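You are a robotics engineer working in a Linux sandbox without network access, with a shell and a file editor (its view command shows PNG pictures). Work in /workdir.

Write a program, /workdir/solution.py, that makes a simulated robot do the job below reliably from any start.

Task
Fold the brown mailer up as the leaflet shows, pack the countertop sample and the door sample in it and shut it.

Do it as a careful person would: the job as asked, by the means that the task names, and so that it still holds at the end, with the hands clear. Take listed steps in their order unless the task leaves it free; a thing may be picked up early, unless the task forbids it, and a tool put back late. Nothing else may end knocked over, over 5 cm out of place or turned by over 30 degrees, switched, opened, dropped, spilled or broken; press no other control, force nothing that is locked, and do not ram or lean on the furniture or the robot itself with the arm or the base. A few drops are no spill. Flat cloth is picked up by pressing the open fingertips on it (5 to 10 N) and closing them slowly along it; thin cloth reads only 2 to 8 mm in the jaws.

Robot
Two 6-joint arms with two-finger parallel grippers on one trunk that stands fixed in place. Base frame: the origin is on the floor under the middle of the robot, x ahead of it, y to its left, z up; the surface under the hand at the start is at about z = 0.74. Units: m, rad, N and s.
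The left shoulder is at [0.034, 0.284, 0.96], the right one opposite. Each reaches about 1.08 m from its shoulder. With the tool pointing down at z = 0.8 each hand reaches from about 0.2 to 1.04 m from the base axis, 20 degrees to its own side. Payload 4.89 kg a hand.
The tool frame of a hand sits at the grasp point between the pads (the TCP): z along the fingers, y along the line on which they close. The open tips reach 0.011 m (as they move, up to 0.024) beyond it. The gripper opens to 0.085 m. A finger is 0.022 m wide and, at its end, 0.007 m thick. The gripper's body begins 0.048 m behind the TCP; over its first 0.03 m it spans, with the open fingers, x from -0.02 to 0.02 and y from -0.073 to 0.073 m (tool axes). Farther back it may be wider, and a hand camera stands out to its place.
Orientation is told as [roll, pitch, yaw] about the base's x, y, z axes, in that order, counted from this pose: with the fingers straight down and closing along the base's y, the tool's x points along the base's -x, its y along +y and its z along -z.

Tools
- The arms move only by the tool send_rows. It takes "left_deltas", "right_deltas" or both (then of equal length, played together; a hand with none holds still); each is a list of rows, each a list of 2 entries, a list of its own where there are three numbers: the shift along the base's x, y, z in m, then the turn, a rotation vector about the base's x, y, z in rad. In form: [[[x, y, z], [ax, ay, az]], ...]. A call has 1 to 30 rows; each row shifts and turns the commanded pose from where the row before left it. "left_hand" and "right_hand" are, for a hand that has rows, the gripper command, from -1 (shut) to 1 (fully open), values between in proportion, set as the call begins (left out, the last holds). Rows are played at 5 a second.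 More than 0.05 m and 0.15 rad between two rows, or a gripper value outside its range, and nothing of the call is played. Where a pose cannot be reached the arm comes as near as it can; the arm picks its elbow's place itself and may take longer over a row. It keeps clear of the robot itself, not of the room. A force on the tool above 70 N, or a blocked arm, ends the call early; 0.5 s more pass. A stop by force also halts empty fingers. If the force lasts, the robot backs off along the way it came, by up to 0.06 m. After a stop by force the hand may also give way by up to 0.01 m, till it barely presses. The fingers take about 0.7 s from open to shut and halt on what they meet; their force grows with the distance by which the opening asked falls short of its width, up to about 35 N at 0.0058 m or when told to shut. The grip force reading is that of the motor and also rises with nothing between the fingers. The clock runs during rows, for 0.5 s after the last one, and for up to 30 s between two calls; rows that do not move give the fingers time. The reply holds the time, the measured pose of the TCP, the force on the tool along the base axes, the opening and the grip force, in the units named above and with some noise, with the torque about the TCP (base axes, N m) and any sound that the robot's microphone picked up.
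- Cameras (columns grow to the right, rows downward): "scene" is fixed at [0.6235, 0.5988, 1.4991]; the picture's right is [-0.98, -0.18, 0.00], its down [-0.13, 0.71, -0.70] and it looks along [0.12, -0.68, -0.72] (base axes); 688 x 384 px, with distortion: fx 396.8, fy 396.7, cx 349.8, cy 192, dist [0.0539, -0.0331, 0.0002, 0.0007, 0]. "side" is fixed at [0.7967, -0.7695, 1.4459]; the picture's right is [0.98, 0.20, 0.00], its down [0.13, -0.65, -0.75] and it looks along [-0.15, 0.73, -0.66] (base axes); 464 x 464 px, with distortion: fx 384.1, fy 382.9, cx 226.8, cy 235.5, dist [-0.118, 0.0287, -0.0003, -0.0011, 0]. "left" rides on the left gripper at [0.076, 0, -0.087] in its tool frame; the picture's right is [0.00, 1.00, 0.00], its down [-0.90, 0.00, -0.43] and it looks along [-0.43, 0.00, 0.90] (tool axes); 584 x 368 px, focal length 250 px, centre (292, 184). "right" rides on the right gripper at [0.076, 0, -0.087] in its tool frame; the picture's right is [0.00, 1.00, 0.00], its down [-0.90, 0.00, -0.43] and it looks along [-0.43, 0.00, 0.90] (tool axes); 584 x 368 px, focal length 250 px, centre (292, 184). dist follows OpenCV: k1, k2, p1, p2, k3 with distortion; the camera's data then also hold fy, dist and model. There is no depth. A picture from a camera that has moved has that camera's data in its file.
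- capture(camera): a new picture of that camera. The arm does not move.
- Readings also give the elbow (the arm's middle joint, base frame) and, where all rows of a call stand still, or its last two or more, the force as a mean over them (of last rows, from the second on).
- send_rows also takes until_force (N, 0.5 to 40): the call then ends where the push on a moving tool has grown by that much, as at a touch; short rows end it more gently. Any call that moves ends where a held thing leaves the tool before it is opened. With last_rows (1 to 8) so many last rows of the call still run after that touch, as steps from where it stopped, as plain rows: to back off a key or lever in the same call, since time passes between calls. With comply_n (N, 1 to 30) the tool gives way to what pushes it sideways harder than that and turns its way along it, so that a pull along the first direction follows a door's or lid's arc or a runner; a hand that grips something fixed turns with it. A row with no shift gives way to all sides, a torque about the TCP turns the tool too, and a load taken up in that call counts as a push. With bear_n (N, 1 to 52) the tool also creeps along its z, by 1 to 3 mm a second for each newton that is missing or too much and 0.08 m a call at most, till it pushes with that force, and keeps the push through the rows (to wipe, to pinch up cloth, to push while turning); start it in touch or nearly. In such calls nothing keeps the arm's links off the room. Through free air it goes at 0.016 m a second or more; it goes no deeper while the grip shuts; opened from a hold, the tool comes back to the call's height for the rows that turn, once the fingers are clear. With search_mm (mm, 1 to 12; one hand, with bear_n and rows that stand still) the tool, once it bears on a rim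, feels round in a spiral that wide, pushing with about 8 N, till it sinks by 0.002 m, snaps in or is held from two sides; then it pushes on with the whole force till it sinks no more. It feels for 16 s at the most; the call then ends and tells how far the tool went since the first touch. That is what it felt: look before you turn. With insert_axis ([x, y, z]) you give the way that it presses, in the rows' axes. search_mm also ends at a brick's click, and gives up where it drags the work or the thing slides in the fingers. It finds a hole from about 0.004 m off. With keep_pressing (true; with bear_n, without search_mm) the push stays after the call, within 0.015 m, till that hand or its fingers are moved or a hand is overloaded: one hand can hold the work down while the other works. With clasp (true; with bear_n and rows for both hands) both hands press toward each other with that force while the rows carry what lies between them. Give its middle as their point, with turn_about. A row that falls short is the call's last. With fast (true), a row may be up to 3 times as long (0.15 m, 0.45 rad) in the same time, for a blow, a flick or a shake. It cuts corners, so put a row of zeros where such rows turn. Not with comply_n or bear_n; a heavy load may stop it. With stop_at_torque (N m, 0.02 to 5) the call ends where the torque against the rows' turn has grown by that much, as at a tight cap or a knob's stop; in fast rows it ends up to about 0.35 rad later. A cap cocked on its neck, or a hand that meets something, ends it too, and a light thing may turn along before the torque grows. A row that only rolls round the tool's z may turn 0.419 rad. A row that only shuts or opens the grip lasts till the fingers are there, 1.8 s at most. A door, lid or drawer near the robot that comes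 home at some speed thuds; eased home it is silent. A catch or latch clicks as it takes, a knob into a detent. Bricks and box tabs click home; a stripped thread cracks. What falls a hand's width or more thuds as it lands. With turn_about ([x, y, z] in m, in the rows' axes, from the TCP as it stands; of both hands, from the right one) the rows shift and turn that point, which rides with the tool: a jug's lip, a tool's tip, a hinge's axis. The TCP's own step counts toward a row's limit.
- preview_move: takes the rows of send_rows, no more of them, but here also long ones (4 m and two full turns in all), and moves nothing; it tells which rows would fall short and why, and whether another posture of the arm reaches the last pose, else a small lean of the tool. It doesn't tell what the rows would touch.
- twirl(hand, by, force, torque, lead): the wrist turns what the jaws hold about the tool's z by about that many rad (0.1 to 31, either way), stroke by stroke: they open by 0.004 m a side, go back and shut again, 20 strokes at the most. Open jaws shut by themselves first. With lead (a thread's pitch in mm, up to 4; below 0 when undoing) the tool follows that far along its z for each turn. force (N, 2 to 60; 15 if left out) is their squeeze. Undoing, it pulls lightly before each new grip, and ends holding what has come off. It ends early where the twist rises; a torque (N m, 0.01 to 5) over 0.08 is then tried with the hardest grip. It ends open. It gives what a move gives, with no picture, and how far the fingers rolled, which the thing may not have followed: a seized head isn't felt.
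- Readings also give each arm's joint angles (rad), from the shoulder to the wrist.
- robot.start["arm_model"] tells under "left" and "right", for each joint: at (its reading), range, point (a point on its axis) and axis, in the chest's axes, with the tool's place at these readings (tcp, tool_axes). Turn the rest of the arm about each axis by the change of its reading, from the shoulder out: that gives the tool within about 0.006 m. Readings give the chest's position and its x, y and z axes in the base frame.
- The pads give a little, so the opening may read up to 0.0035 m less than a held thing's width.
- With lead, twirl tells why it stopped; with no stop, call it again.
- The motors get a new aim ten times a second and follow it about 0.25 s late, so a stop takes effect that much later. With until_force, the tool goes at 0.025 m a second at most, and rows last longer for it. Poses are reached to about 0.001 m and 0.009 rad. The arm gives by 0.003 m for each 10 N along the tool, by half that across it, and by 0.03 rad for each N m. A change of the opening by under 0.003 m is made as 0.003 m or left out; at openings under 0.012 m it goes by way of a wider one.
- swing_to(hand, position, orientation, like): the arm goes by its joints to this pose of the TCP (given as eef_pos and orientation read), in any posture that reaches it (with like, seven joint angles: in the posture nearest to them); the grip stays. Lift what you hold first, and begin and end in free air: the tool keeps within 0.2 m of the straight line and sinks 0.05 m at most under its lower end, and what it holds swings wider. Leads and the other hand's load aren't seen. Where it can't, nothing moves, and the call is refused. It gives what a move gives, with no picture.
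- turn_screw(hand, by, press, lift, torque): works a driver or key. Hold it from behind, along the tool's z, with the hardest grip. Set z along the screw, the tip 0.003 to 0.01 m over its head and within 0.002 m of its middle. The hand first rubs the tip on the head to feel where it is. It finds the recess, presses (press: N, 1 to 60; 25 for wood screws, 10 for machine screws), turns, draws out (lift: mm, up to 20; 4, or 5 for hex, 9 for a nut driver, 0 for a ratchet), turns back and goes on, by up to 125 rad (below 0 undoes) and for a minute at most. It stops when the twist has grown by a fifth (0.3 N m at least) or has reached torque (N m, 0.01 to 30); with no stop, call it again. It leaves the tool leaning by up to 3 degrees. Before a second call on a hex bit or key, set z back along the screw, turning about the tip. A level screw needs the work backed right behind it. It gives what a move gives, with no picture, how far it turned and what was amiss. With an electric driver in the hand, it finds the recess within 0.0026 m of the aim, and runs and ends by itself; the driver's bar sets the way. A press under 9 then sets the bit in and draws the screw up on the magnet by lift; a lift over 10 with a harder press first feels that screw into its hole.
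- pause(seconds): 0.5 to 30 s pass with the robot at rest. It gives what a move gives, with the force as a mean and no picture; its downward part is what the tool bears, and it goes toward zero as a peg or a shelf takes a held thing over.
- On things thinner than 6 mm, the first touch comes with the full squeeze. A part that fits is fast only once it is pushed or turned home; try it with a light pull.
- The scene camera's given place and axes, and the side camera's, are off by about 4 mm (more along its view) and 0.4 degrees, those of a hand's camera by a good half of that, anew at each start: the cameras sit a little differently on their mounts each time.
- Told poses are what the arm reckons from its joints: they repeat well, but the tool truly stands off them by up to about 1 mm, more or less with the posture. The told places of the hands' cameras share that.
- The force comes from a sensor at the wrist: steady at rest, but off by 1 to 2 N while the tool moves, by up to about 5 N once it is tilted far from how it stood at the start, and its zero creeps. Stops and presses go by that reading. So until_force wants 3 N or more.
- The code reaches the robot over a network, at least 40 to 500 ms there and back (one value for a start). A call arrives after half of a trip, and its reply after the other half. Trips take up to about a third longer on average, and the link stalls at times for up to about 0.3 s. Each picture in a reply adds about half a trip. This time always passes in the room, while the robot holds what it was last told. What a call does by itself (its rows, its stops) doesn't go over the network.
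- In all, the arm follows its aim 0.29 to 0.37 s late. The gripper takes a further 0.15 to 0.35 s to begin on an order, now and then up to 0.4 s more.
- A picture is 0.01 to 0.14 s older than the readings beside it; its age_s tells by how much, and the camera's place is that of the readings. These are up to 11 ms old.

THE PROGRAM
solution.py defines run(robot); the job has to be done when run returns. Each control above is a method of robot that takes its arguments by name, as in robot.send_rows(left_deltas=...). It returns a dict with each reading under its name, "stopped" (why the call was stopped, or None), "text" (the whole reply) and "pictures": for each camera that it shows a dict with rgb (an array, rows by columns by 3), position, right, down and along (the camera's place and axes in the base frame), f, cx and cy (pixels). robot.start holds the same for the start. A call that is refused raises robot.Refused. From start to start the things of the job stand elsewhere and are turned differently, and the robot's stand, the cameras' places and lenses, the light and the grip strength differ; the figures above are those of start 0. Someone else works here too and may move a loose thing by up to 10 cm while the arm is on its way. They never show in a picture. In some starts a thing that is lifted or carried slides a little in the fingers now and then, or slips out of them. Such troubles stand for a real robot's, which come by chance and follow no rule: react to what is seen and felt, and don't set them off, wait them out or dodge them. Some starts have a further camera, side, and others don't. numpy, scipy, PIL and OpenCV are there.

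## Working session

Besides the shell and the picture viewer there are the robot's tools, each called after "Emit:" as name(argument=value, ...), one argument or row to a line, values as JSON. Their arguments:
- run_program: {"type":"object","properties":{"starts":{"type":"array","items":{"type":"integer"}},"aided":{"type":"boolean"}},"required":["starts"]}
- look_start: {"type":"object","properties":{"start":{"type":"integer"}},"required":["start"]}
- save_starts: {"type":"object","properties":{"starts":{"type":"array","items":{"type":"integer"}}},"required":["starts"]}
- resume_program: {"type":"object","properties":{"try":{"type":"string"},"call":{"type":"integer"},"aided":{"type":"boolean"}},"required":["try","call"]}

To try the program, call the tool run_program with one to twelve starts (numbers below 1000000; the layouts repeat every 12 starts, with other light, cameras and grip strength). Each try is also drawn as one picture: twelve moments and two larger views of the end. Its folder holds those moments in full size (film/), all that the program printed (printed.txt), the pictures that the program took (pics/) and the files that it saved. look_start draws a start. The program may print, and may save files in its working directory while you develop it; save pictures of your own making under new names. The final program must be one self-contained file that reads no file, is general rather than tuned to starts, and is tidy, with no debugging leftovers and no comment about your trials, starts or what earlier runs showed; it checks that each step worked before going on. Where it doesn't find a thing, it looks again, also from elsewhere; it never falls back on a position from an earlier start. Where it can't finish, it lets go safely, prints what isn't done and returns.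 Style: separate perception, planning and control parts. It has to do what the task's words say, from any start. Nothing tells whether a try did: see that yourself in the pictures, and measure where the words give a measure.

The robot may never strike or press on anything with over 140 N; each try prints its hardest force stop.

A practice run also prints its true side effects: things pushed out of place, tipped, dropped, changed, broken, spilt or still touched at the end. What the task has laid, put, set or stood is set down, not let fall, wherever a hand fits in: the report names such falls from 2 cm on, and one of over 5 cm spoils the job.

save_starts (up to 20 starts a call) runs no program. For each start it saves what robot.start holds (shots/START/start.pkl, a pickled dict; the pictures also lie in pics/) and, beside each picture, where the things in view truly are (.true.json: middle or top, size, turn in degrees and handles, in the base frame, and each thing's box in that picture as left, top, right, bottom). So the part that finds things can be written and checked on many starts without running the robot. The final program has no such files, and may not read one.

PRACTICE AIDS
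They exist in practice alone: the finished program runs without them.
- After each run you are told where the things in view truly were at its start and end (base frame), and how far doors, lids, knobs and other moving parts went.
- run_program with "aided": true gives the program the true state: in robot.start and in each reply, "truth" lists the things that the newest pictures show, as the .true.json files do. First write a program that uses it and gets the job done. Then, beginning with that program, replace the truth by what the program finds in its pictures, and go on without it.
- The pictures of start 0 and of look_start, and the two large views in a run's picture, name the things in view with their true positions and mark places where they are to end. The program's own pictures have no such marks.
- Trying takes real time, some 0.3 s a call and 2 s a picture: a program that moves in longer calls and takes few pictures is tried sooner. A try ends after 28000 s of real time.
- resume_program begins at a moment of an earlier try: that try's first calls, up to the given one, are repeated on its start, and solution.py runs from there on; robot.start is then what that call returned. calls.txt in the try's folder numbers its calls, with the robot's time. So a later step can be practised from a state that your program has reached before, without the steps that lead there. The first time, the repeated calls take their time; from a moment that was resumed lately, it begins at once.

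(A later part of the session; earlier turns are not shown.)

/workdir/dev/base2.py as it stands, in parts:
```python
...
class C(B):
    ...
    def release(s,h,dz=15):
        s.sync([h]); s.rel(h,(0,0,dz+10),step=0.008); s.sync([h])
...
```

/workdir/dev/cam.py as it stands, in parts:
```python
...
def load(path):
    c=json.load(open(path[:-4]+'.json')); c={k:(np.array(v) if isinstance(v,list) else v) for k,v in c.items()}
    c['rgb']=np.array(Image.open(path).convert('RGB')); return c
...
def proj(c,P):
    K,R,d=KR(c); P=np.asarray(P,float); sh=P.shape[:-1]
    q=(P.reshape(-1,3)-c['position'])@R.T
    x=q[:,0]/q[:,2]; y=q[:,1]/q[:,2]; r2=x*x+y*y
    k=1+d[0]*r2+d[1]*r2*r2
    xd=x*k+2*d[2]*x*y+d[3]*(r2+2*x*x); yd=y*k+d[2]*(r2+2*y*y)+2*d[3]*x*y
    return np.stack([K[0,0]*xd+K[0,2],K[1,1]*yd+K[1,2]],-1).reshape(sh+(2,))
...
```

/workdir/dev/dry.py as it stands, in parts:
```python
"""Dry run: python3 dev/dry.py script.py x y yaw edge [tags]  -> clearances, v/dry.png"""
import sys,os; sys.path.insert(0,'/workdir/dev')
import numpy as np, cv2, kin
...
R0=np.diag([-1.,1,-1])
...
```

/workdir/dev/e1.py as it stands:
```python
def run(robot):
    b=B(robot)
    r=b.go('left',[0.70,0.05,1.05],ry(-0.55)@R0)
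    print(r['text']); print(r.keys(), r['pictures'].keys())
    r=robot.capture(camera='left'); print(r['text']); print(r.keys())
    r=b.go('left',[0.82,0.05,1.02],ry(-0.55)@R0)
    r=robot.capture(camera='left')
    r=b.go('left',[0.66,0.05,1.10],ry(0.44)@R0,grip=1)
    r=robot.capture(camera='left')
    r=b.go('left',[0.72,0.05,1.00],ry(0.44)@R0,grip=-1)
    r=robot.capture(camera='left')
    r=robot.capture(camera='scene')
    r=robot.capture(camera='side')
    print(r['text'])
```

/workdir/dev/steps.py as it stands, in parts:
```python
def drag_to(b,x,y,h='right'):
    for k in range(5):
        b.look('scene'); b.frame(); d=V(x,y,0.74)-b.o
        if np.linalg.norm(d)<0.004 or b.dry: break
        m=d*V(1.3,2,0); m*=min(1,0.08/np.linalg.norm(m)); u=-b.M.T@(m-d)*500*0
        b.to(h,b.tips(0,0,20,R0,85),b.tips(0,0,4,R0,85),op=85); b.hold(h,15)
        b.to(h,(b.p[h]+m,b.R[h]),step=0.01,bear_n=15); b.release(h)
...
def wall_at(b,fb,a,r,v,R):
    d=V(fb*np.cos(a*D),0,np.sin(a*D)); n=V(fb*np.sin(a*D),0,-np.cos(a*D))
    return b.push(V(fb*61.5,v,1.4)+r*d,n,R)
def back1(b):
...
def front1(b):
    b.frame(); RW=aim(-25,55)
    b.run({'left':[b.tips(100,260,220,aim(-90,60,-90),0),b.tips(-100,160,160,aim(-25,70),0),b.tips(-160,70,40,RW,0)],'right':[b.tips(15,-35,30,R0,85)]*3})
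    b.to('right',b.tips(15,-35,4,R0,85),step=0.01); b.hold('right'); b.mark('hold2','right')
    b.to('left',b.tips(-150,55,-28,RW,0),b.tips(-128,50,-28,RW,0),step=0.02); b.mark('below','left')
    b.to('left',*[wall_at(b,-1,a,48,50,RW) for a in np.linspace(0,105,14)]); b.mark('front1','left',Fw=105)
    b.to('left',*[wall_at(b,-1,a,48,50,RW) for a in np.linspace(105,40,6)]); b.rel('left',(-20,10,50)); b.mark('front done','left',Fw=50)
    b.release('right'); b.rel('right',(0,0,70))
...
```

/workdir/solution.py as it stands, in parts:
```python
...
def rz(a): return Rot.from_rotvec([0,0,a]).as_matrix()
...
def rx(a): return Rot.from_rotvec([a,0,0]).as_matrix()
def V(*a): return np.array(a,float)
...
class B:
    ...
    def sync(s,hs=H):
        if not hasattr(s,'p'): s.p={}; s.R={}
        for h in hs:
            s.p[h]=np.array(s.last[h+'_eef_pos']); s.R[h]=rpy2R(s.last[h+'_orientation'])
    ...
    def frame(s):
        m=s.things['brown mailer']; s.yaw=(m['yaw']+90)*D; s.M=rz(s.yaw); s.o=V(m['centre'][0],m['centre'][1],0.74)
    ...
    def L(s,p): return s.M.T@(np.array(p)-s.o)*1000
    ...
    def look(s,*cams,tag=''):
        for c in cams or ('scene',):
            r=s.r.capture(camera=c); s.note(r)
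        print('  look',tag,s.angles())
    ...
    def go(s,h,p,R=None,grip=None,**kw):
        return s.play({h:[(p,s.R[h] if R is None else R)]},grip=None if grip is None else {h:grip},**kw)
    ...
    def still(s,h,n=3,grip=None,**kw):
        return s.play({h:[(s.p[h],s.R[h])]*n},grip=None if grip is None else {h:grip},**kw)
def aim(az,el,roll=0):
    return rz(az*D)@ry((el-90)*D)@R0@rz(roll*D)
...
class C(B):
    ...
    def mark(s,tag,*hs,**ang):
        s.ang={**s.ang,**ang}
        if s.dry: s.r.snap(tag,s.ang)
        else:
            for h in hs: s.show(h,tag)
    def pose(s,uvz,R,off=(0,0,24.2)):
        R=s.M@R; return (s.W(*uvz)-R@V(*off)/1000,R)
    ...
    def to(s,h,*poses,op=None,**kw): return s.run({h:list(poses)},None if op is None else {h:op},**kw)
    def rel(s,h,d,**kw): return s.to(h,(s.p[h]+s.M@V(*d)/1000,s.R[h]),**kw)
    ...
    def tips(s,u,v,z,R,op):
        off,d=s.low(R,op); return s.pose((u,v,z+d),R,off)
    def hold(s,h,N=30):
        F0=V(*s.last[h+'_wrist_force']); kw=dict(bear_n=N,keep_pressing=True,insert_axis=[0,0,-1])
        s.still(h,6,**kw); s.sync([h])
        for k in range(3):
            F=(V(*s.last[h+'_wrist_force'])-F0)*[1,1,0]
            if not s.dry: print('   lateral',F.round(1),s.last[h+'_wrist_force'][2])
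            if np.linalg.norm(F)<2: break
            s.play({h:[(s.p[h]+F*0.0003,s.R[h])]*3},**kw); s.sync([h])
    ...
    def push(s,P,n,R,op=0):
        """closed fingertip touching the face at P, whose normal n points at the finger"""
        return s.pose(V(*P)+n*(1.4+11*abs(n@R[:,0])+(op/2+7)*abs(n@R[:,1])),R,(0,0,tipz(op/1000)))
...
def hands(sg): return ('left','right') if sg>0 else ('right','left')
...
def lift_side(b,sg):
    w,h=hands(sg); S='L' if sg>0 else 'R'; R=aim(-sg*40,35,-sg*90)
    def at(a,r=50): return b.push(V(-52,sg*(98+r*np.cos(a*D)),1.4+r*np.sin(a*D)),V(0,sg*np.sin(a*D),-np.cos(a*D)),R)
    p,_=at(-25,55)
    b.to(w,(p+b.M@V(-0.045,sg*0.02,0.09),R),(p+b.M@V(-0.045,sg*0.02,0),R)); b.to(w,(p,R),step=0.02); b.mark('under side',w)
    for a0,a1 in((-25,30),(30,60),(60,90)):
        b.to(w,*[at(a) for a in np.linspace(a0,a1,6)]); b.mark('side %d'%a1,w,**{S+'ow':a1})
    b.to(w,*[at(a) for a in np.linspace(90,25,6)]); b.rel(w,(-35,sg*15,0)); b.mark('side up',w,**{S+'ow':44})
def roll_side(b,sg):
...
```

```bash
cd /workdir
cat > dev/e10.py <<'EOF'
def inside_hold(b,sg):
    w,h=hands(sg); b.frame()
    RH=rx(sg*15*D)@rz(sg*90*D)@R0
    b.to(h,b.tips(-20,-sg*70,130,RH,40),op=40); b.to(h,b.tips(-14,-sg*55,60,RH,40),b.tips(-14,-sg*40,4,RH,40),step=0.02); b.hold(h); b.mark('inside',h)
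def ear(b,sg,fb,top=175,al=88):
    w,h=hands(sg); nm='%s%se'%('L' if sg>0 else 'R','B' if fb>0 else 'F')
    up=V(fb*np.cos(al*D),0,np.sin(al*D)); m=V(-fb*np.sin(al*D),0,np.cos(al*D)); o=V(0,sg,0)
    def at(a,s=40,hh=24):
        d=np.cos(a*D)*o+np.sin(a*D)*m; n=np.sin(a*D)*o-np.cos(a*D)*m
        az=-sg*(90+fb*np.interp(a,[0,60,130],[15,0,-15]))
        return b.push(V(fb*61.5,sg*94,1.4)+hh*up+s*d,n,aim(az,45,-sg*90))
    p,R=at(-55,42)
    b.to(w,(p+b.M@V(0,sg*0.03,0.06),R),(p,R),op=0); b.mark(nm+' start',w)
    for a0,a1 in((-55,45),(45,100),(100,150),(150,top)):
        b.to(w,*[at(a) for a in np.linspace(a0,a1,6)]); b.mark(nm+' %d'%a1,w,**{nm:a1,'Bw' if fb>0 else 'Fw':al})
    b.to(w,*[at(a) for a in np.linspace(top,75,6)]); b.rel(w,(0,sg*45,25)); b.mark(nm+' done',w,**{nm:85})
def run(robot):
    b=C(robot); b.look('scene'); b.frame(); b.ang=dict(Bw=90,Fw=88,LBe=-33,RBe=-33,LFe=-23,RFe=-23)
    b.run({'left':[b.tips(-30,230,150,aim(-90,60,-90),0)],'right':[b.tips(-40,-180,150,rz(90*D)@R0,50)]})
    inside_hold(b,1); b.look('scene'); b.frame()
    ear(b,1,1); ear(b,1,-1); b.look('scene'); lift_side(b,1); b.look('scene'); roll_side(b,1); b.look('scene','side')
EOF
./mk e10; python3 dev/dry.py solution.py 0.556 0.059 -10 0.516 "LBe start" "LBe 175" "LFe 175" "roll start"
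```

```text
inside                 arms  218 grip-grip      own   94 body  172 table   39 ikerr 0.000 dq 0.10 q5 1.10 1.36 q6 -0.49 -0.93
LBe start              arms  157 grip-grip      own  118 body  182 table   36 ikerr 0.000 dq 0.16 q5 0.89 1.36 q6 -0.64 -0.93
LBe 45                 arms  155 grip-grip      own  118 body  182 table   36 ikerr 0.000 dq 0.13 q5 0.85 1.36 q6 -0.50 -0.93
LBe 100                arms  119 grip-grip      own  118 body  182 table   38 ikerr 0.000 dq 0.08 q5 0.79 1.36 q6 -0.17 -0.93
LBe 150                arms   91 grip-grip      own  118 body  182 table   39 ikerr 0.000 dq 0.07 q5 0.79 1.36 q6 0.07 -0.93
LBe 175                arms   83 grip-grip      own  118 body  182 table   38 ikerr 0.000 dq 0.01 q5 0.79 1.36 q6 0.10 -0.93
LBe done               arms   83 grip-grip      own  118 body  182 table   38 ikerr 0.000 dq 0.15 q5 0.83 1.36 q6 -0.43 -0.93
LFe start              arms  146 grip-grip      own  118 body  182 table   39 ikerr 0.000 dq 0.16 q5 0.79 1.36 q6 -0.18 -0.93
LFe 45                 arms  145 grip-grip      own  118 body  182 table   38 ikerr 0.000 dq 0.14 q5 0.83 1.36 q6 -0.42 -0.93
LFe 100                arms  120 grip-grip      own  118 body  182 table   38 ikerr 0.000 dq 0.06 q5 0.87 1.36 q6 -0.55 -0.93
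LFe 150                arms   91 grip-grip      own  118 body  182 table   39 ikerr 0.000 dq 0.03 q5 0.89 1.36 q6 -0.61 -0.93
LFe 175                arms   80 grip-grip      own  118 body  182 table   38 ikerr 0.000 dq 0.01 q5 0.88 1.36 q6 -0.60 -0.93
LFe done               arms   80 grip-grip      own  118 body  182 table   38 ikerr 0.000 dq 0.08 q5 0.88 1.36 q6 -0.60 -0.93
under side             arms  172 grip-grip      own  118 body  182 table   -9 ikerr 0.000 dq 0.33 q5 0.86 1.36 q6 0.92 -0.93
side 30                arms  168 grip-grip      own  118 body  182 table  -16 ikerr 0.000 dq 0.14 q5 0.72 1.36 q6 0.64 -0.93
side 60                arms  156 grip-grip      own  118 body  182 table   29 ikerr 0.000 dq 0.02 q5 0.74 1.36 q6 0.69 -0.93
side 90                arms  131 grip-grip      own  118 body  182 table   39 ikerr 0.000 dq 0.02 q5 0.78 1.36 q6 0.78 -0.93
side up                arms  131 grip-grip      own  118 body  182 table   26 ikerr 0.000 dq 0.15 q5 0.67 1.36 q6 0.49 -0.93
roll start             arms  185 grip-grip      own  118 body  182 table   26 ikerr 0.000 dq 0.39 q5 0.77 1.36 q6 -0.77 -0.93
roll 0                 arms  116 grip-grip      own  118 body  182 table   26 ikerr 0.000 dq 0.07 q5 0.48 1.36 q6 -1.04 -0.93
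roll 45                arms   86 grip-grip      own  118 body  182 table   39 ikerr 0.000 dq 0.17 q5 0.74 1.36 q6 -0.43 -0.93
roll 90                arms   61 grip-grip      own  118 body  182 table   39 ikerr 0.000 dq 0.07 q5 1.22 1.36 q6 -0.07 -0.93
roll 130               arms   49 grip-grip      own  118 body  182 table   39 ikerr 0.000 dq 0.08 q5 1.37 1.36 q6 0.01 -0.93
down                   arms   27 grip-grip      own  103 body  182 table   39 ikerr 0.000 dq 0.10 q5 1.57 1.36 q6 0.10 -0.93
half                   arms   32 grip-grip      own  103 body  182 table   39 ikerr 0.000 dq 0.00 q5 1.57 1.36 q6 0.09 -0.93
squeeze                arms   43 grip-grip      own  103 body  182 table   39 ikerr 0.000 dq 0.00 q5 1.57 1.36 q6 0.07 -0.93
rolled                 arms   43 grip-grip      own  103 body  182 table   39 ikerr 0.000 dq 0.11 q5 1.57 1.36 q6 0.07 -0.93
```

View /workdir/v/dry.png

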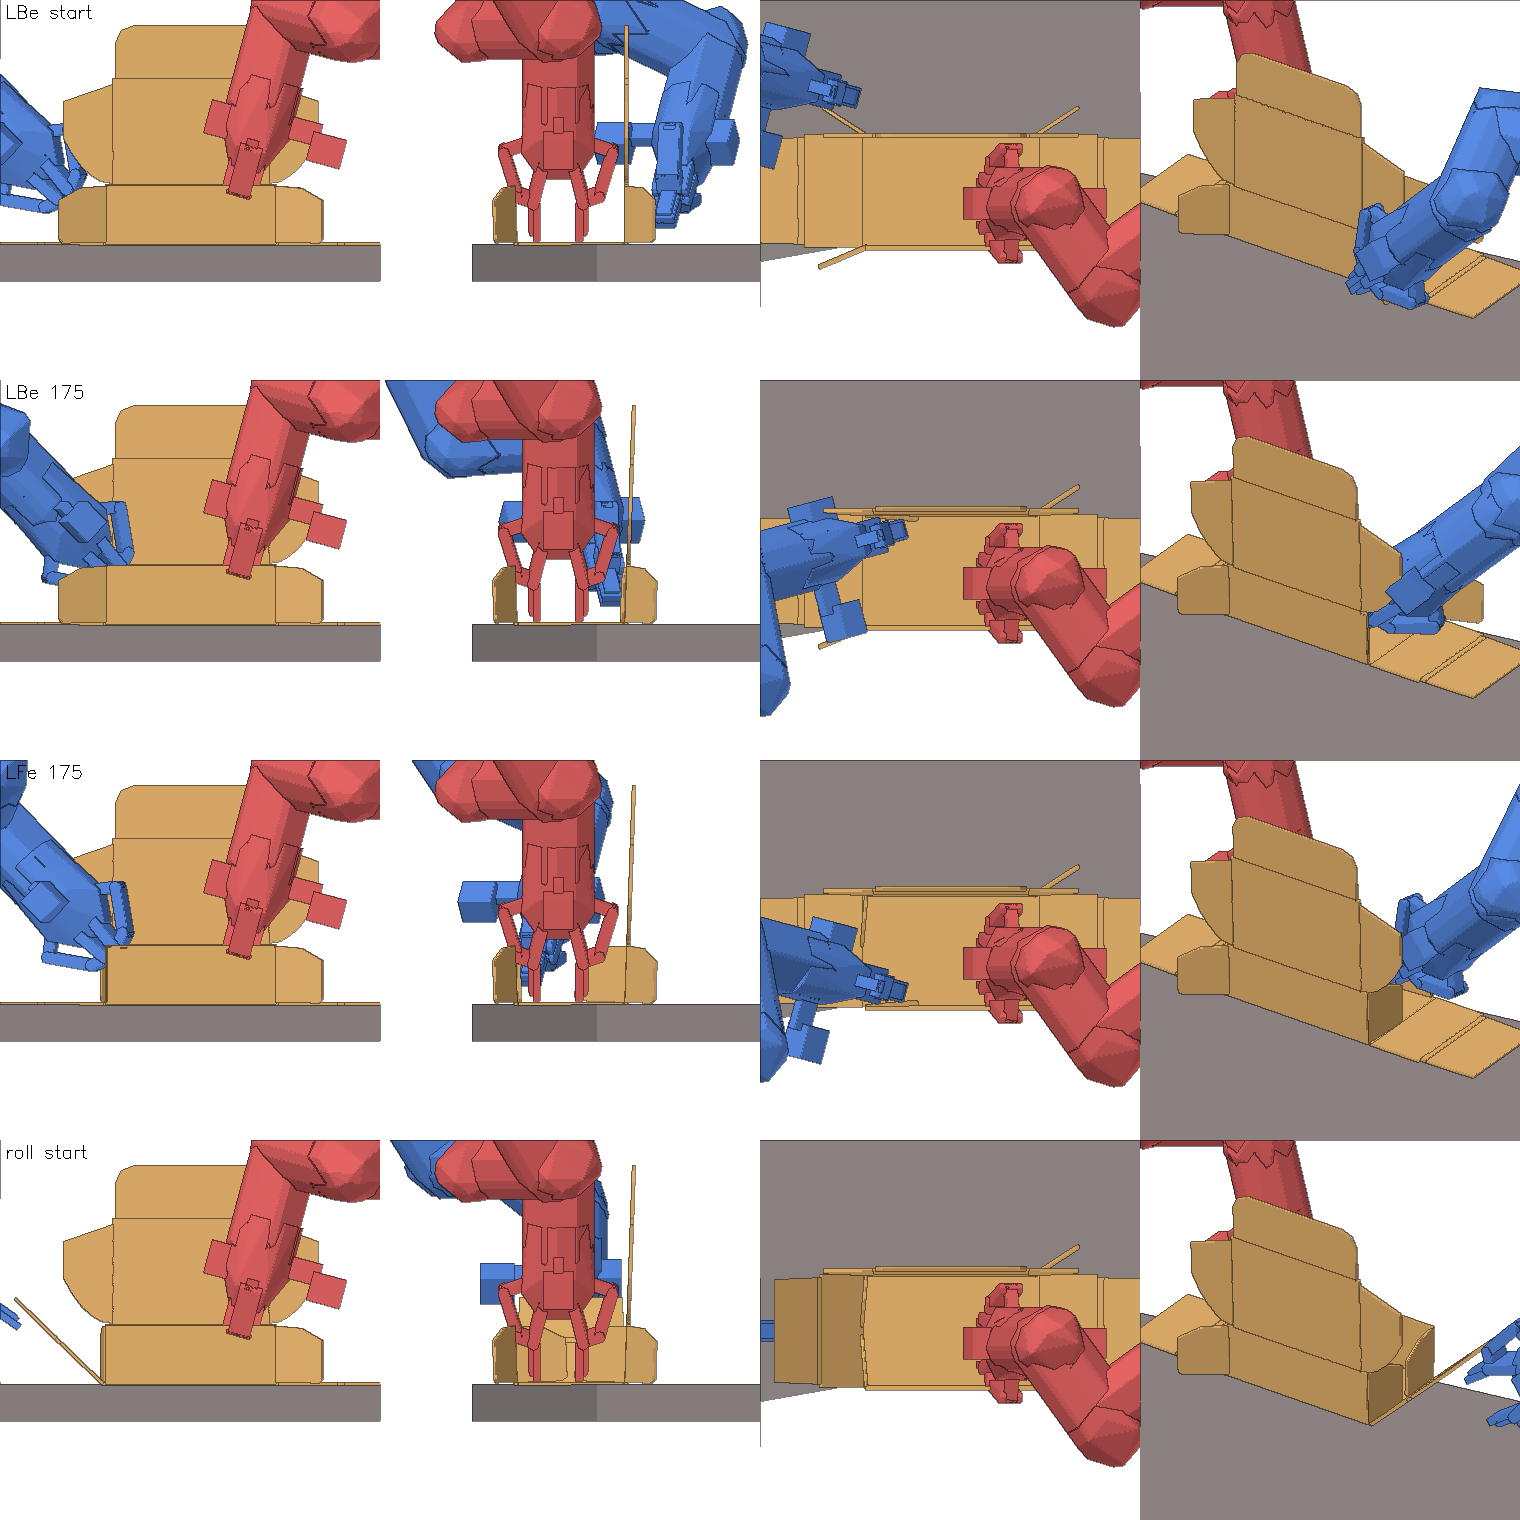

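```bash
cd /workdir && python3 - <<'EOF'
s=open('dev/e10.py').read()
s=s.replace("""    inside_hold(b,1); b.look('scene'); b.frame()
""","""    inside_hold(b,1); b.to('right',(b.p['right']+V(-0.036,0,0),b.R['right']),step=0.006,bear_n=20,insert_axis=[0,0,-1]); b.release('right'); b.rel('right',(0,0,60)); b.look('scene')
    inside_hold(b,1); b.look('scene'); b.frame()
""")
open('dev/e10.py','w').write(s)
EOF
./mk e10; tail -1 runs/018_start8/calls.txt
```

```text
98 178.2 s capture
```

Emit:
resume_program(
  try="018_start8",
  call=98,
  aided=true,
)

```text
start 8: the program ran to its end; ended at 232 s after 34 calls; force stops 0; side effects: sample box is still touched; sample box back is still touched; picture: runs/019_start8/film.png
truly, at the start (base frame, m): brown mailer middle [0.672, 0.061, 0.741], turned -96.0 degrees; countertop sample middle [0.816, -0.162, 0.749], turned 26.0 degrees; brown mailer inside top [0.676, 0.06, 0.743], turned -96.0 degrees; door sample middle [0.698, -0.276, 0.749], turned -50.0 degrees; filter bowl middle [0.69, -0.6, 0.846], turned -90.0 degrees; brown mailer left front ear middle [0.593, 0.192, 0.741], turned to -0.0 degrees (shut 90.0, open 0.0); brown mailer front wall middle [0.579, 0.071, 0.741], turned to 0.0 degrees (shut 90.0, open 0.0); brown mailer left outer wall middle [0.686, 0.191, 0.741], turned to 0.0 degrees (shut 90.0, open 0.0); brown mailer left wall top middle [0.689, 0.227, 0.741], turned to 0.0 degrees (shut 90.0, open 0.0); brown mailer left inner wall middle [0.693, 0.262, 0.741], turned to 0.0 degrees (shut 90.0, open 0.0); brown mailer right front ear middle [0.567, -0.051, 0.741], turned to -0.0 degrees (shut 90.0, open 0.0); brown mailer right inner wall middle [0.651, -0.14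, 0.741], turned to 0.0 degrees (shut 90.0, open 0.0); white insert cup middle [0.595, 0.41, 0.773], turned -92.0 degrees; brown mailer left back ear middle [0.777, 0.173, 0.741], turned to 0.0 degrees (shut 90.0, open 0.0); brown mailer back wall middle [0.766, 0.051, 0.741], turned to -0.0 degrees (shut 90.0, open 0.0); brown mailer right outer wall middle [0.658, -0.07, 0.741], turned to 0.0 degrees (shut 90.0, open 0.0)
truly, at the end (base frame, m): brown mailer middle [0.519, 0.043, 0.741], turned -106.0 degrees; countertop sample middle [0.816, -0.162, 0.749], turned 26.0 degrees; brown mailer inside top [0.522, 0.042, 0.744], turned -106.0 degrees; door sample middle [0.698, -0.276, 0.749], turned -50.0 degrees; brown mailer front wall middle [0.443, 0.065, 0.737], turned to 68.9 degrees (shut 90.0, open 0.0); brown mailer back wall middle [0.574, 0.019, 0.799], turned to 59.6 degrees (shut 90.0, open 0.0); brown mailer left inner wall middle [0.515, 0.175, 0.846], turned to 0.3 degrees (shut 90.0, open 0.0); brown mailer left front ear middle [0.47, 0.183, 0.745], turned to -23.5 degrees (shut 90.0, open 0.0); brown mailer right outer wall middle [0.484, -0.082, 0.724], turned to 0.2 degrees (shut 90.0, open 0.0); brown mailer left wall top middle [0.526, 0.162, 0.815], turned to 0.4 degrees (shut 90.0, open 0.0); brown mailer right front ear middle [0.405, -0.047, 0.713], turned to -22.7 degrees (shut 90.0, open 0.0); brown mailer right back ear middle [0.556, -0.097, 0.781], turned to -33.5 degrees (shut 90.0, open 0.0); brown mailer left outer wall middle [0.536, 0.149, 0.783], turned to 66.6 degrees (shut 90.0, open 0.0); brown mailer right wall top middle [0.474, -0.116, 0.719], turned to -0.4 degrees (shut 90.0, open 0.0); brown mailer lid middle [0.577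, 0.005, 0.891], turned to 0.9 degrees (shut 90.0, open 0.0); brown mailer left back ear middle [0.617, 0.13, 0.813], turned to -25.4 degrees (shut 90.0, open 0.0)
truly, parts that move: brown mailer left front ear turns from 90 (shut) to 0 (open) degrees: -0 at the start, -47.6 to -0 on the way, -23.5 at the end; brown mailer front wall turns from 90 (shut) to 0 (open) degrees: 0 at the start, 0 to 154.8 on the way, 68.9 at the end; brown mailer left outer wall turns from 90 (shut) to 0 (open) degrees: 0 at the start, 0 to 121.2 on the way, 66.6 at the end; brown mailer left wall top turns from 90 (shut) to 0 (open) degrees: 0 at the start, 0 to 0.4 on the way, 0.4 at the end; brown mailer left inner wall turns from 90 (shut) to 0 (open) degrees: 0 at the start, 0 to 0.3 on the way, 0.3 at the end; brown mailer right front ear turns from 90 (shut) to 0 (open) degrees: -0 at the start, -47.6 to -0 on the way, -22.7 at the end; brown mailer right inner wall turns from 90 (shut) to 0 (open) degrees: 0 at the start, 0 to 0.9 on the way, 0.5 at the end; brown mailer left back ear turns from 90 (shut) to 0 (open) degrees: 0 at the start, -68.2 to 0 on the way, -25.4 at the end
```

```bash
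cd /workdir && ./lg | cut -c1-260
```

```text
/workdir/runs/019_start8
  look  Fw=88 LFe=-23 RBe=-34 RFe=-23 Riw=0 Rwt=-0 | [0.556, 0.059, 0.741] -100.0 t0
   lateral [-3.5 -1.8  0. ] 30.5
   lateral [-2.7 -0.7  0. ] 30.2
   lateral [-3.  -0.7  0. ] 30.5
inside t=190.8 r tcp=[-13.7 -45.3  26.4] F=[-1.1  0.1 29.2] T=[-0.06  0.16 -0.02] op=0.0423 Bw=84 Fw=84 LFe=-23 RBe=-34 RFe=-23 Riw=0 Rwt=-0 | [0.554, 0.061, 0.741] -102.0 t0
STOP stopped in row 3 (right hand): the held thing left the tool; the comma
  look  Bw=83 Fw=73 RBe=-33 RFe=-23 Rwt=-0 tuckflap=1 | [0.532, 0.062, 0.741] -104.0 t0
   lateral [ 4.5 -2.5  0. ] 29.3
   lateral [-0.2 -1.2  0. ] 12.0
inside t=203.0 r tcp=[-11.9 -45.3  14.5] F=[-0.  -1.6 12. ] T=[ 0.12 -0.12  0.01] op=0.0431 Bw=65 Fw=73 RBe=-33 RFe=-23 Riw=0 Rwt=-0 | [0.529, 0.062, 0.746] -103.0 t25
  look  Bw=64 Fw=73 RBe=-33 RFe=-23 Riw=0 Rwt=-0 | [0.529, 0.062, 0.746] -103.0 t26
LBe start t=205.2 l tcp=[107.6 124.   40.7] F=[-1.2  1.9  0.9] T=[-0.15 -0.11  0.21] op=0.0000 Bw=63 Fw=73 LBe=-33 RBe=-33 RFe=-23 Riw=0 Rwt=-0 | [0.529, 0.062, 0.746] -103.0 t27
LBe 45 t=207.2 l tcp=[ 44.1 150.4  45. ] F=[4.6 6.  3. ] T=[-0.08  0.06  0.01] op=0.0000 Bw=63 Fw=73 LBe=-25 LFe=-23 Low=16 RBe=-33 RFe=-23 Rwt=-0 | [0.523, 0.062, 0.743] -99.0 t27
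LBe 100 t=209.2 l tcp=[ 19.5 117.5  46.4] F=[ 4.2 21.   3.3] T=[-0.48 -0.02  0.22] op=0.0000 Bw=62 Fw=69 LBe=-25 LFe=-29 Llidwg=7 Low=93 RBe=-33 RFe=-23 Rwt=-0 | [0.519, 0.061, 0.741] -97.0 t27
LBe 150 t=211.1 l tcp=[24.8 97.1 49.7] F=[-8.  40.9 14.7] T=[ 0.34  0.13 -0.22] op=0.0000 Bw=60 Fw=60 LBe=-25 LFe=-24 Llidwg=-1 Low=112 RBe=-33 RFe=-23 | [0.518, 0.048, 0.741] -101.0 t25
LBe 175 t=213.0 l tcp=[37.  84.1 50.9] F=[-15.7  34.2  20.3] T=[ 0.17  0.28 -0.35] op=0.0000 Bw=48 Fw=48 LBe=-25 LFe=-24 Llidwg=-1 Low=121 RBe=-33 RFe=-23 | [0.519, 0.04, 0.741] -107.0 t23
LBe done t=216.9 l tcp=[ 25.3 176.2  68.9] F=[-0.7  1.5  1.4] T=[-0.06 -0.04  0.08] op=0.0000 Bw=60 Fw=69 LBe=-25 LFe=-23 Llidwg=-1 Low=64 RBe=-34 RFe=-23 | [0.519, 0.041, 0.741] -106.0 t26
LFe start t=218.8 l tcp=[-109.2  124.7   41.2] F=[-2.   2.4  4. ] T=[0.06 0.05 0.05] op=0.0000 Bw=60 Fw=69 LBe=-25 LFe=-28 Low=65 RBe=-34 RFe=-23 lid=1 | [0.519, 0.041, 0.741] -106.0 t26
LFe 45 t=220.7 l tcp=[-44.7 148.   42.9] F=[-0.9  1.6  2. ] T=[-0.03 -0.02  0.09] op=0.0000 Bw=60 Fw=69 LBe=-25 LFe=-23 Low=64 RBe=-34 RFe=-23 lid=1 | [0.519, 0.042, 0.741] -106.0 t26
LFe 100 t=222.6 l tcp=[-19.1 110.8  44. ] F=[-1.3  1.7  0.8] T=[-0.13 -0.11  0.19] op=0.0000 Bw=60 Fw=69 LBe=-25 LFe=-23 Llidwg=-1 Low=66 RBe=-34 RFe=-23 | [0.52, 0.042, 0.741] -106.0 t26
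LFe 150 t=224.5 l tcp=[-24.6  87.8  45.2] F=[ 3.2 15.9  3. ] T=[-0.02 -0.17  0.34] op=0.0000 Bw=60 Fw=62 LBe=-25 LFe=-24 Llidwg=-1 Low=111 RBe=-34 RFe=-23 | [0.52, 0.042, 0.741] -106.0 t26
LFe 175 t=226.4 l tcp=[-37.8  77.7  46.3] F=[ 3.3 15.9  7.9] T=[-0.06 -0.17  0.34] op=0.0000 Bw=48 Fw=48 LBe=-25 LFe=-24 Low=121 RBe=-34 RFe=-23 lid=1 | [0.519, 0.042, 0.741] -106.0 t27
LFe done t=229.5 l tcp=[-24.8 176.1  68.4] F=[-0.7  1.   1.3] T=[-0.01 -0.05  0.12] op=0.0000 Bw=60 Fw=69 LBe=-25 LFe=-24 Low=67 RBe=-34 RFe=-23 lid=1 | [0.519, 0.042, 0.741] -106.0 t26
  look  Bw=60 Fw=69 LBe=-25 LFe=-24 Low=67 RBe=-34 RFe=-23 lid=1 | [0.519, 0.042, 0.741] -106.0 t26
REACH ["left hand out of reach, approached as far as the arm can: row 9 (row 9: the arm would meet the robot's body; short by 0.006 m and 0.087 rad)"]
```

```bash
cd /workdir
cat dev/cam.py; cat > dev/ortho.py <<'EOF'
import sys; sys.path.insert(0,'/workdir/dev')
import numpy as np, cv2, pickle, json, glob
from cam import *
ims=[]
for s in range(12):
    st=pickle.load(open(f'/workdir/shots/{s}/start.pkl','rb')); P=st['pictures']['scene']
    xs=np.arange(1.15,0.35,-0.0035); ys=np.arange(0.8,-0.62,-0.0035); X,Y=np.meshgrid(xs,ys,indexing='ij')
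    W=np.stack([X,Y,np.full_like(X,0.74)],-1).reshape(-1,3)
    d=W-np.array(P['position']); c=np.c_[d@np.array(P['right']),d@np.array(P['down']),d@np.array(P['along'])]
    K=np.array([[P['f'],0,P['cx']],[0,P.get('fy',P['f']),P['cy']],[0,0,1.]])
    q=cv2.projectPoints(c,np.zeros(3),np.zeros(3),K,np.array(P.get('dist',[0]*5),float))[0].reshape(*X.shape,2).astype(np.float32)
    im=cv2.remap(np.ascontiguousarray(P['rgb']),q[...,0],q[...,1],cv2.INTER_LINEAR)
    for y in(0.6,0.4,0.2,0,-0.2,-0.4): cv2.putText(im,'%.1f'%y,(int((0.8-y)/0.0035)-10,225),0,0.35,(255,255,0),1); cv2.line(im,(int((0.8-y)/0.0035),205),(int((0.8-y)/0.0035),215),(255,255,0))
    cv2.putText(im,str(s)+(' side' if 'side' in st['pictures'] else ''),(5,15),0,0.6,(255,255,0),1); ims.append(im)
cv2.imwrite('/workdir/v/ortho.png',np.vstack([np.hstack(ims[i:i+3]) for i in range(0,12,3)])[:,:,::-1])
EOF
python3 dev/ortho.py
```

```text
import json, numpy as np, cv2
from PIL import Image
def load(path):
    c=json.load(open(path[:-4]+'.json')); c={k:(np.array(v) if isinstance(v,list) else v) for k,v in c.items()}
    c['rgb']=np.array(Image.open(path).convert('RGB')); return c
def KR(c):
    K=np.array([[c['f'],0,c['cx']],[0,c.get('fy',c['f']),c['cy']],[0,0,1.]])
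    R=np.array([c['right'],c['down'],c['along']]); return K,R,np.array(c.get('dist',np.zeros(5)),float)
def proj(c,P):
    K,R,d=KR(c); P=np.asarray(P,float); sh=P.shape[:-1]
    q=(P.reshape(-1,3)-c['position'])@R.T
    x=q[:,0]/q[:,2]; y=q[:,1]/q[:,2]; r2=x*x+y*y
    k=1+d[0]*r2+d[1]*r2*r2
    xd=x*k+2*d[2]*x*y+d[3]*(r2+2*x*x); yd=y*k+d[2]*(r2+2*y*y)+2*d[3]*x*y
    return np.stack([K[0,0]*xd+K[0,2],K[1,1]*yd+K[1,2]],-1).reshape(sh+(2,))
def ray(c,uv):
    K,R,d=KR(c); n=cv2.undistortPoints(np.array(uv,float).reshape(-1,1,2),K,d).reshape(-1,2)
    return np.c_[n,np.ones(len(n))]@R
def onz(c,uv,z):
    r=ray(c,uv); return c['position']+r*((z-c['position'][2])/r[:,2])[:,None]
def tri(cs,uvs):
    A=np.zeros((3,3));b=np.zeros(3)
    for c,uv in zip(cs,uvs):
        r=ray(c,[uv])[0]; r/=np.linalg.norm(r); M=np.eye(3)-np.outer(r,r); A+=M; b+=M@c['position']
    return np.linalg.solve(A,b)
```

View /workdir/v/ortho.png

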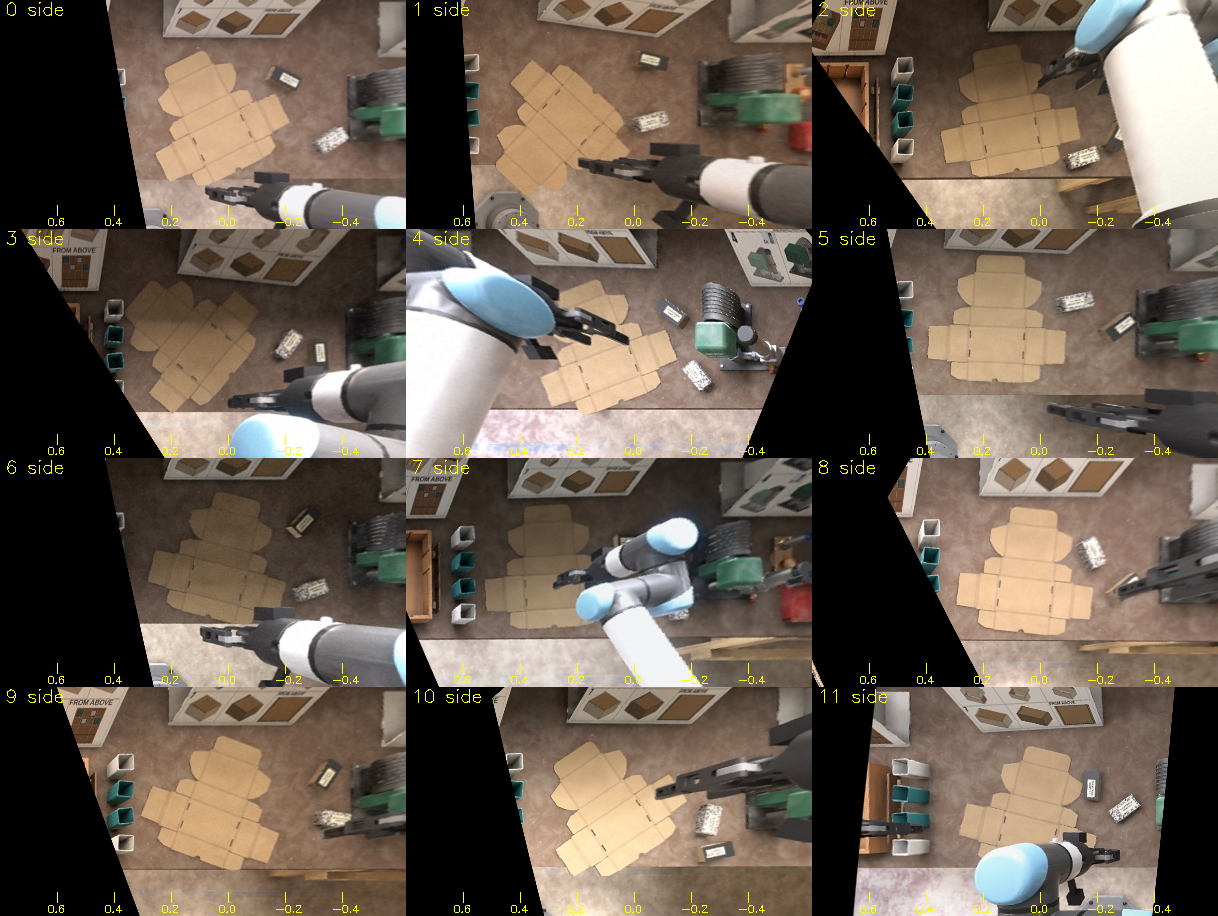

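```bash
cd /workdir && cat >> dev/steps.py <<'EOF'
def cage(b,x,y,yaw):
    b.look('scene'); b.frame(); o0=b.o.copy(); y0=b.yaw; S={'left':1,'right':-1}
    def at(h,u,v,z): return b.pose((u,S[h]*v,z),rz(-S[h]*90*D)@R0)
    b.run({h:[at(h,137,160,120),at(h,137,141,12)] for h in H},{h:0 for h in H}); b.mark('cage over')
    zt={}
    for h in H:
        b.to(h,at(h,137,141,-4),step=0.002,until_force=4); b.sync([h]); b.mark('touch',h); zt[h]=b.L(b.p[h])[2]-24.2
        if b.dry: zt[h]=0
        b.to(h,at(h,137,141,zt[h]+1.2)); b.mark('up',h)
    b.run({h:[at(h,133.5,130,zt[h]+1.2)] for h in H},step=0.004); b.mark('caged','left','right')
    P={h:[] for h in H}; c0=b.W(65,0,0); c1=V(x,y,0.74)+rz(yaw*D)@V(0.065,0,0)
    for t in np.linspace(0,1,12)[1:]:
        b.yaw=y0+(yaw*D-y0)*t; b.M=rz(b.yaw); b.o=c0+(c1-c0)*t-b.M@V(0.065,0,0)
        for h in H: P[h].append(at(h,133.5,130,zt[h]+1.2))
    b.run(P,step=0.015); b.mark('moved','left','right')
    b.run({h:[at(h,136,138,4),at(h,136,150,120)] for h in H}); b.look('scene')
def walls2(b):
    b.frame(); RH=rx(12*D)@rz(90*D)@R0
    b.to('right',b.tips(20,-195,90,RH,70),op=70); b.to('right',b.tips(20,-195,4,RH,70),step=0.025); b.hold('right'); b.mark('hold3','right')
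    Rb=lambda a:aim(-135,np.interp(a,[70,130],[24,65]),-90)
    p,R=wall_at(b,1,45,50,55,Rb(45))
    b.to('left',b.tips(-60,220,130,aim(-70,60,-70),0),b.tips(100,215,90,aim(-110,45,-90),0),(p+b.M@V(0.02,0.12,0.015),R),(p,R)); b.mark('behind','left')
    crease(b,1,Rb,45,55,153)
    b.rel('left',(15,130,20)); b.frame()
    Rf=lambda a:aim(-25,np.interp(a,[60,130],[45,60]))
    p,R=wall_at(b,-1,35,54,30,Rf(35))
    b.to('left',b.tips(100,215,110,aim(-110,55,-90),0),b.tips(-80,200,120,aim(-50,60,-40),0),(p+b.M@V(-0.03,0.02,0.04),R),(p+b.M@V(-0.015,0,0),R),(p,R)); b.mark('before','left')
    crease(b,-1,Rf,35,30,155)
    b.rel('left',(-20,20,60)); b.release('right'); b.rel('right',(0,0,110))
def crease(b,fb,Rf,a0,v,top):
    nm='Bw' if fb>0 else 'Fw'
    b.to('left',*[wall_at(b,fb,a,54,v,Rf(a)) for a in np.linspace(a0,138,6)]); b.mark(nm+' 130','left',**{nm:130})
    n=b.M@V(-fb*np.sin(30*D),0,-np.cos(30*D))
    for N in (30,34):
        b.still('left',8,bear_n=N,insert_axis=n.tolist()); b.sync(['left']); b.mark(nm+' creased %d'%N,'left',**{nm:155})
    b.to('left',wall_at(b,fb,125,52,v,Rf(130)),step=0.015); b.sync(['left'])
    b.to('left',*[wall_at(b,fb,a,50,v,Rf(a)) for a in np.linspace(120,70,4)]); b.mark(nm+' back','left',**{nm:88})
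EOF
cat > dev/e11.py <<'EOF'
EDGE=0.566
def run(robot):
    b=C(robot); b.look('scene'); b.frame()
    cage(b,EDGE+0.032,0.11,0)
    b.run({'left':[b.tips(150,220,170,R0,0)],'right':[b.tips(-60,-60,120,aim(0,80),85)]})
    back1(b); front1(b); walls2(b); b.look('scene')
EOF
./mk e11; python3 dev/dry.py solution.py 0.743 0.166 -2 0.566 | head -8
```

```text
cage over              arms  175 grip-grip      own   94 body  206 table   24 ikerr 0.265 dq 0.49 q5 1.57 1.57 q6 -1.63 -1.19
touch                  arms  175 grip-grip      own   95 body  316 table   24 ikerr 0.000 dq 0.00 q5 1.57 1.57 q6 -1.63 -1.19
up                     arms  175 grip-grip      own   95 body  316 table   24 ikerr 0.000 dq 0.01 q5 1.57 1.57 q6 -1.63 -1.19
touch                  arms  173 grip-grip      own   95 body  316 table   22 ikerr 0.061 dq 0.00 q5 1.57 1.57 q6 -1.63 -1.19
up                     arms  174 grip-grip      own   95 body  316 table   23 ikerr 0.042 dq 0.01 q5 1.57 1.57 q6 -1.63 -1.19
caged                  arms  157 grip-grip      own   95 body  313 table   -9 ikerr 0.117 dq 0.01 q5 1.57 1.57 q6 -1.61 -1.17
moved                  arms  150 grip-grip      own   95 body  251 table   41 ikerr 0.000 dq 0.28 q5 1.57 1.57 q6 -1.50 -1.21
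seesaw                 arms  111 rgrip-elbow    own   74 body  131 table -225 ikerr 0.871 dq 0.50 q5 0.42 1.99 q6 -0.62 0.69
```

Emit:
run_program(
  starts=[5],
  aided=true,
)

```text
start 5: the program ran to its end; ended at 5 s after 3 calls; force stops 0; side effects: none; picture: runs/020_start5/film.png
truly, at the start (base frame, m): brown mailer middle [0.743, 0.166, 0.741], turned -92.0 degrees; countertop sample middle [0.886, -0.089, 0.749], turned 101.0 degrees; brown mailer inside top [0.747, 0.166, 0.743], turned -92.0 degrees; door sample middle [0.8, -0.234, 0.749], turned -53.0 degrees; brown mailer left front ear middle [0.656, 0.292, 0.741], turned to -0.0 degrees (shut 90.0, open 0.0); brown mailer front wall middle [0.65, 0.17, 0.741], turned to 0.0 degrees (shut 90.0, open 0.0); brown mailer left outer wall middle [0.748, 0.297, 0.741], turned to 0.0 degrees (shut 90.0, open 0.0); brown mailer left wall top middle [0.75, 0.333, 0.741], turned to 0.0 degrees (shut 90.0, open 0.0); filter bowl middle [0.74, -0.5, 0.846], turned -90.0 degrees; brown mailer left inner wall middle [0.751, 0.368, 0.741], turned to 0.0 degrees (shut 90.0, open 0.0); brown mailer right front ear middle [0.646, 0.047, 0.741], turned to -0.0 degrees (shut 90.0, open 0.0); brown mailer right inner wall middle [0.735, -0.036, 0.741], turned to 0.0 degrees (shut 90.0, open 0.0); white insert cup middle [0.645, 0.51, 0.773], turned -92.0 degrees; brown mailer left back ear middle [0.841, 0.285, 0.741], turned to 0.0 degrees (shut 90.0, open 0.0); brown mailer right outer wall middle [0.738, 0.035, 0.741], turned to 0.0 degrees (shut 90.0, open 0.0); brown mailer back wall middle [0.837, 0.162, 0.741], turned to -0.0 degrees (shut 90.0, open 0.0)
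truly, at the end (base frame, m): brown mailer middle [0.743, 0.166, 0.741], turned -92.0 degrees; countertop sample middle [0.886, -0.089, 0.749], turned 101.0 degrees; brown mailer inside top [0.747, 0.166, 0.743], turned -92.0 degrees; door sample middle [0.8, -0.234, 0.749], turned -53.0 degrees; brown mailer left back ear middle [0.841, 0.285, 0.741], turned to 0.0 degrees (shut 90.0, open 0.0); brown mailer right back ear middle [0.831, 0.04, 0.741], turned to 0.0 degrees (shut 90.0, open 0.0); brown mailer left lid wing middle [0.935, 0.27, 0.741], turned to 0.0 degrees (shut 90.0, open 0.0); brown mailer right lid wing middle [0.926, 0.047, 0.741], turned to 0.0 degrees (shut 90.0, open 0.0); brown mailer right wall top middle [0.737, -0.001, 0.741], turned to 0.0 degrees (shut 90.0, open 0.0); brown mailer left wall top middle [0.75, 0.333, 0.741], turned to 0.0 degrees (shut 90.0, open 0.0); brown mailer right outer wall middle [0.738, 0.035, 0.741], turned to 0.0 degrees (shut 90.0, open 0.0); brown mailer left outer wall middle [0.748, 0.297, 0.741], turned to 0.0 degrees (shut 90.0, open 0.0); brown mailer right inner wall middle [0.735, -0.036, 0.741], turned to 0.0 degrees (shut 90.0, open 0.0); brown mailer left inner wall middle [0.751, 0.368, 0.741], turned to 0.0 degrees (shut 90.0, open 0.0); brown mailer back wall middle [0.837, 0.162, 0.741], turned to -0.0 degrees (shut 90.0, open 0.0); brown mailer lid middle [0.93, 0.159, 0.741], turned to -0.0 degrees (shut 90.0, open 0.0)
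truly, parts that move: brown mailer left front ear turns from 90 (shut) to 0 (open) degrees: -0 at the start, -0 to -0 on the way, -0 at the end; brown mailer front wall turns from 90 (shut) to 0 (open) degrees: 0 at the start, 0 to 0 on the way, 0 at the end; brown mailer left outer wall turns from 90 (shut) to 0 (open) degrees: 0 at the start, 0 to 0 on the way, 0 at the end; brown mailer left wall top turns from 90 (shut) to 0 (open) degrees: 0 at the start, 0 to 0 on the way, 0 at the end; brown mailer left inner wall turns from 90 (shut) to 0 (open) degrees: 0 at the start, 0 to 0 on the way, 0 at the end; brown mailer right front ear turns from 90 (shut) to 0 (open) degrees: -0 at the start, -0 to -0 on the way, -0 at the end; brown mailer right inner wall turns from 90 (shut) to 0 (open) degrees: 0 at the start, 0 to 0 on the way, 0 at the end; brown mailer left back ear turns from 90 (shut) to 0 (open) degrees: 0 at the start, 0 to 0 on the way, 0 at the end
```

```bash
cd /workdir && ./lg | cut -c1-220; tail -1 runs/020*/calls.txt
```

```text
/workdir/runs/020_start5
  look   | [0.743, 0.166, 0.741] -92.0 t0
  look   | [0.743, 0.166, 0.741] -92.0 t0
REACH ['right hand out of reach, approached as far as the arm can: row 12 (row 12: joint 3 at its end (1 is at the shoulder); short by 0.007 m and 0.017 rad)']
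3 4.5 s send_rows
```

```bash
cd /workdir
cat > dev/e11.py <<'EOF'
EDGE=0.566
def run(robot):
    b=C(robot); b.look('scene'); b.frame()
    b.go('left',b.p['left']+V(0,0.2,0.05))
    drag_to(b,EDGE+0.033,0.11)
    b.run({'left':[b.tips(150,220,170,R0,0)],'right':[b.tips(-60,-60,120,aim(0,80),85)]})
    back1(b); front1(b); walls2(b); b.look('scene')
EOF
sed -i 's/for a in np.linspace(0,105,14)\]); b.mark(.front1./for a in np.linspace(0,95,6)]); b.mark("front1"/; s/np.linspace(105,40,6)\]); b.rel(.left.,(-20,10,50))/np.linspace(90,30,3)]); b.rel("left",(-20,10,50))/' dev/steps.py
./mk e11; python3 dev/dry.py solution.py 0.599 0.11 -2 0.566 | cut -c1-110
```

```text
seesaw                 arms  133 upper-w3       own   71 body   87 table   16 ikerr 0.000 dq 0.17 q5 0.41 2.03
under                  arms  137 upper-w3       own   71 body  108 table   16 ikerr 0.000 dq 0.07 q5 0.38 2.03
let go                 arms  122 upper-w3       own   71 body   96 table   16 ikerr 0.000 dq 0.01 q5 0.38 2.03
hold                   arms  129 upper-w3       own   72 body  107 table   16 ikerr 0.000 dq 0.05 q5 0.38 1.98
back1                  arms   42 lgrip-w3       own   75 body  145 table   29 ikerr 0.000 dq 0.07 q5 0.43 1.98
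back done              arms   42 lgrip-w3       own   75 body  145 table   29 ikerr 0.000 dq 0.13 q5 0.47 1.98
hold2                  arms  118 grip-grip      own   75 body  106 table   34 ikerr 0.000 dq 0.35 q5 1.37 1.57
below                  arms   90 grip-grip      own  104 body  105 table   34 ikerr 0.000 dq 0.09 q5 1.40 1.57
front1                 arms   50 grip-grip      own  104 body  132 table   34 ikerr 0.000 dq 0.11 q5 1.39 1.57
front done             arms   52 grip-grip      own  104 body  121 table   34 ikerr 0.000 dq 0.12 q5 1.39 1.57
hold3                  arms   89 grip-grip      own  104 body  121 table   40 ikerr 0.000 dq 0.16 q5 1.39 1.37
behind                 arms  234 grip-grip      own  118 body  159 table    9 ikerr 0.000 dq 0.27 q5 0.94 1.37
Bw 130                 arms  199 grip-grip      own  118 body  232 table   12 ikerr 0.000 dq 0.18 q5 1.26 1.37
Bw creased 30          arms  199 grip-grip      own  118 body  232 table   40 ikerr 0.000 dq 0.00 q5 1.26 1.37
Bw creased 34          arms  199 grip-grip      own  118 body  232 table   40 ikerr 0.000 dq 0.00 q5 1.26 1.37
Bw back                arms  200 grip-grip      own  118 body  232 table   25 ikerr 0.000 dq 0.16 q5 0.94 1.37
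before                 arms  222 grip-grip      own  116 body  101 table   32 ikerr 0.000 dq 0.31 q5 1.38 1.37
Fw 130                 arms  175 grip-grip      own  113 body  112 table   40 ikerr 0.000 dq 0.23 q5 1.44 1.37
Fw creased 30          arms  175 grip-grip      own  113 body  208 table   40 ikerr 0.000 dq 0.00 q5 1.44 1.37
Fw creased 34          arms  175 grip-grip      own  113 body  208 table   40 ikerr 0.000 dq 0.00 q5 1.44 1.37
Fw back                arms  178 grip-grip      own  113 body  130 table   40 ikerr 0.000 dq 0.20 q5 1.39 1.37
```

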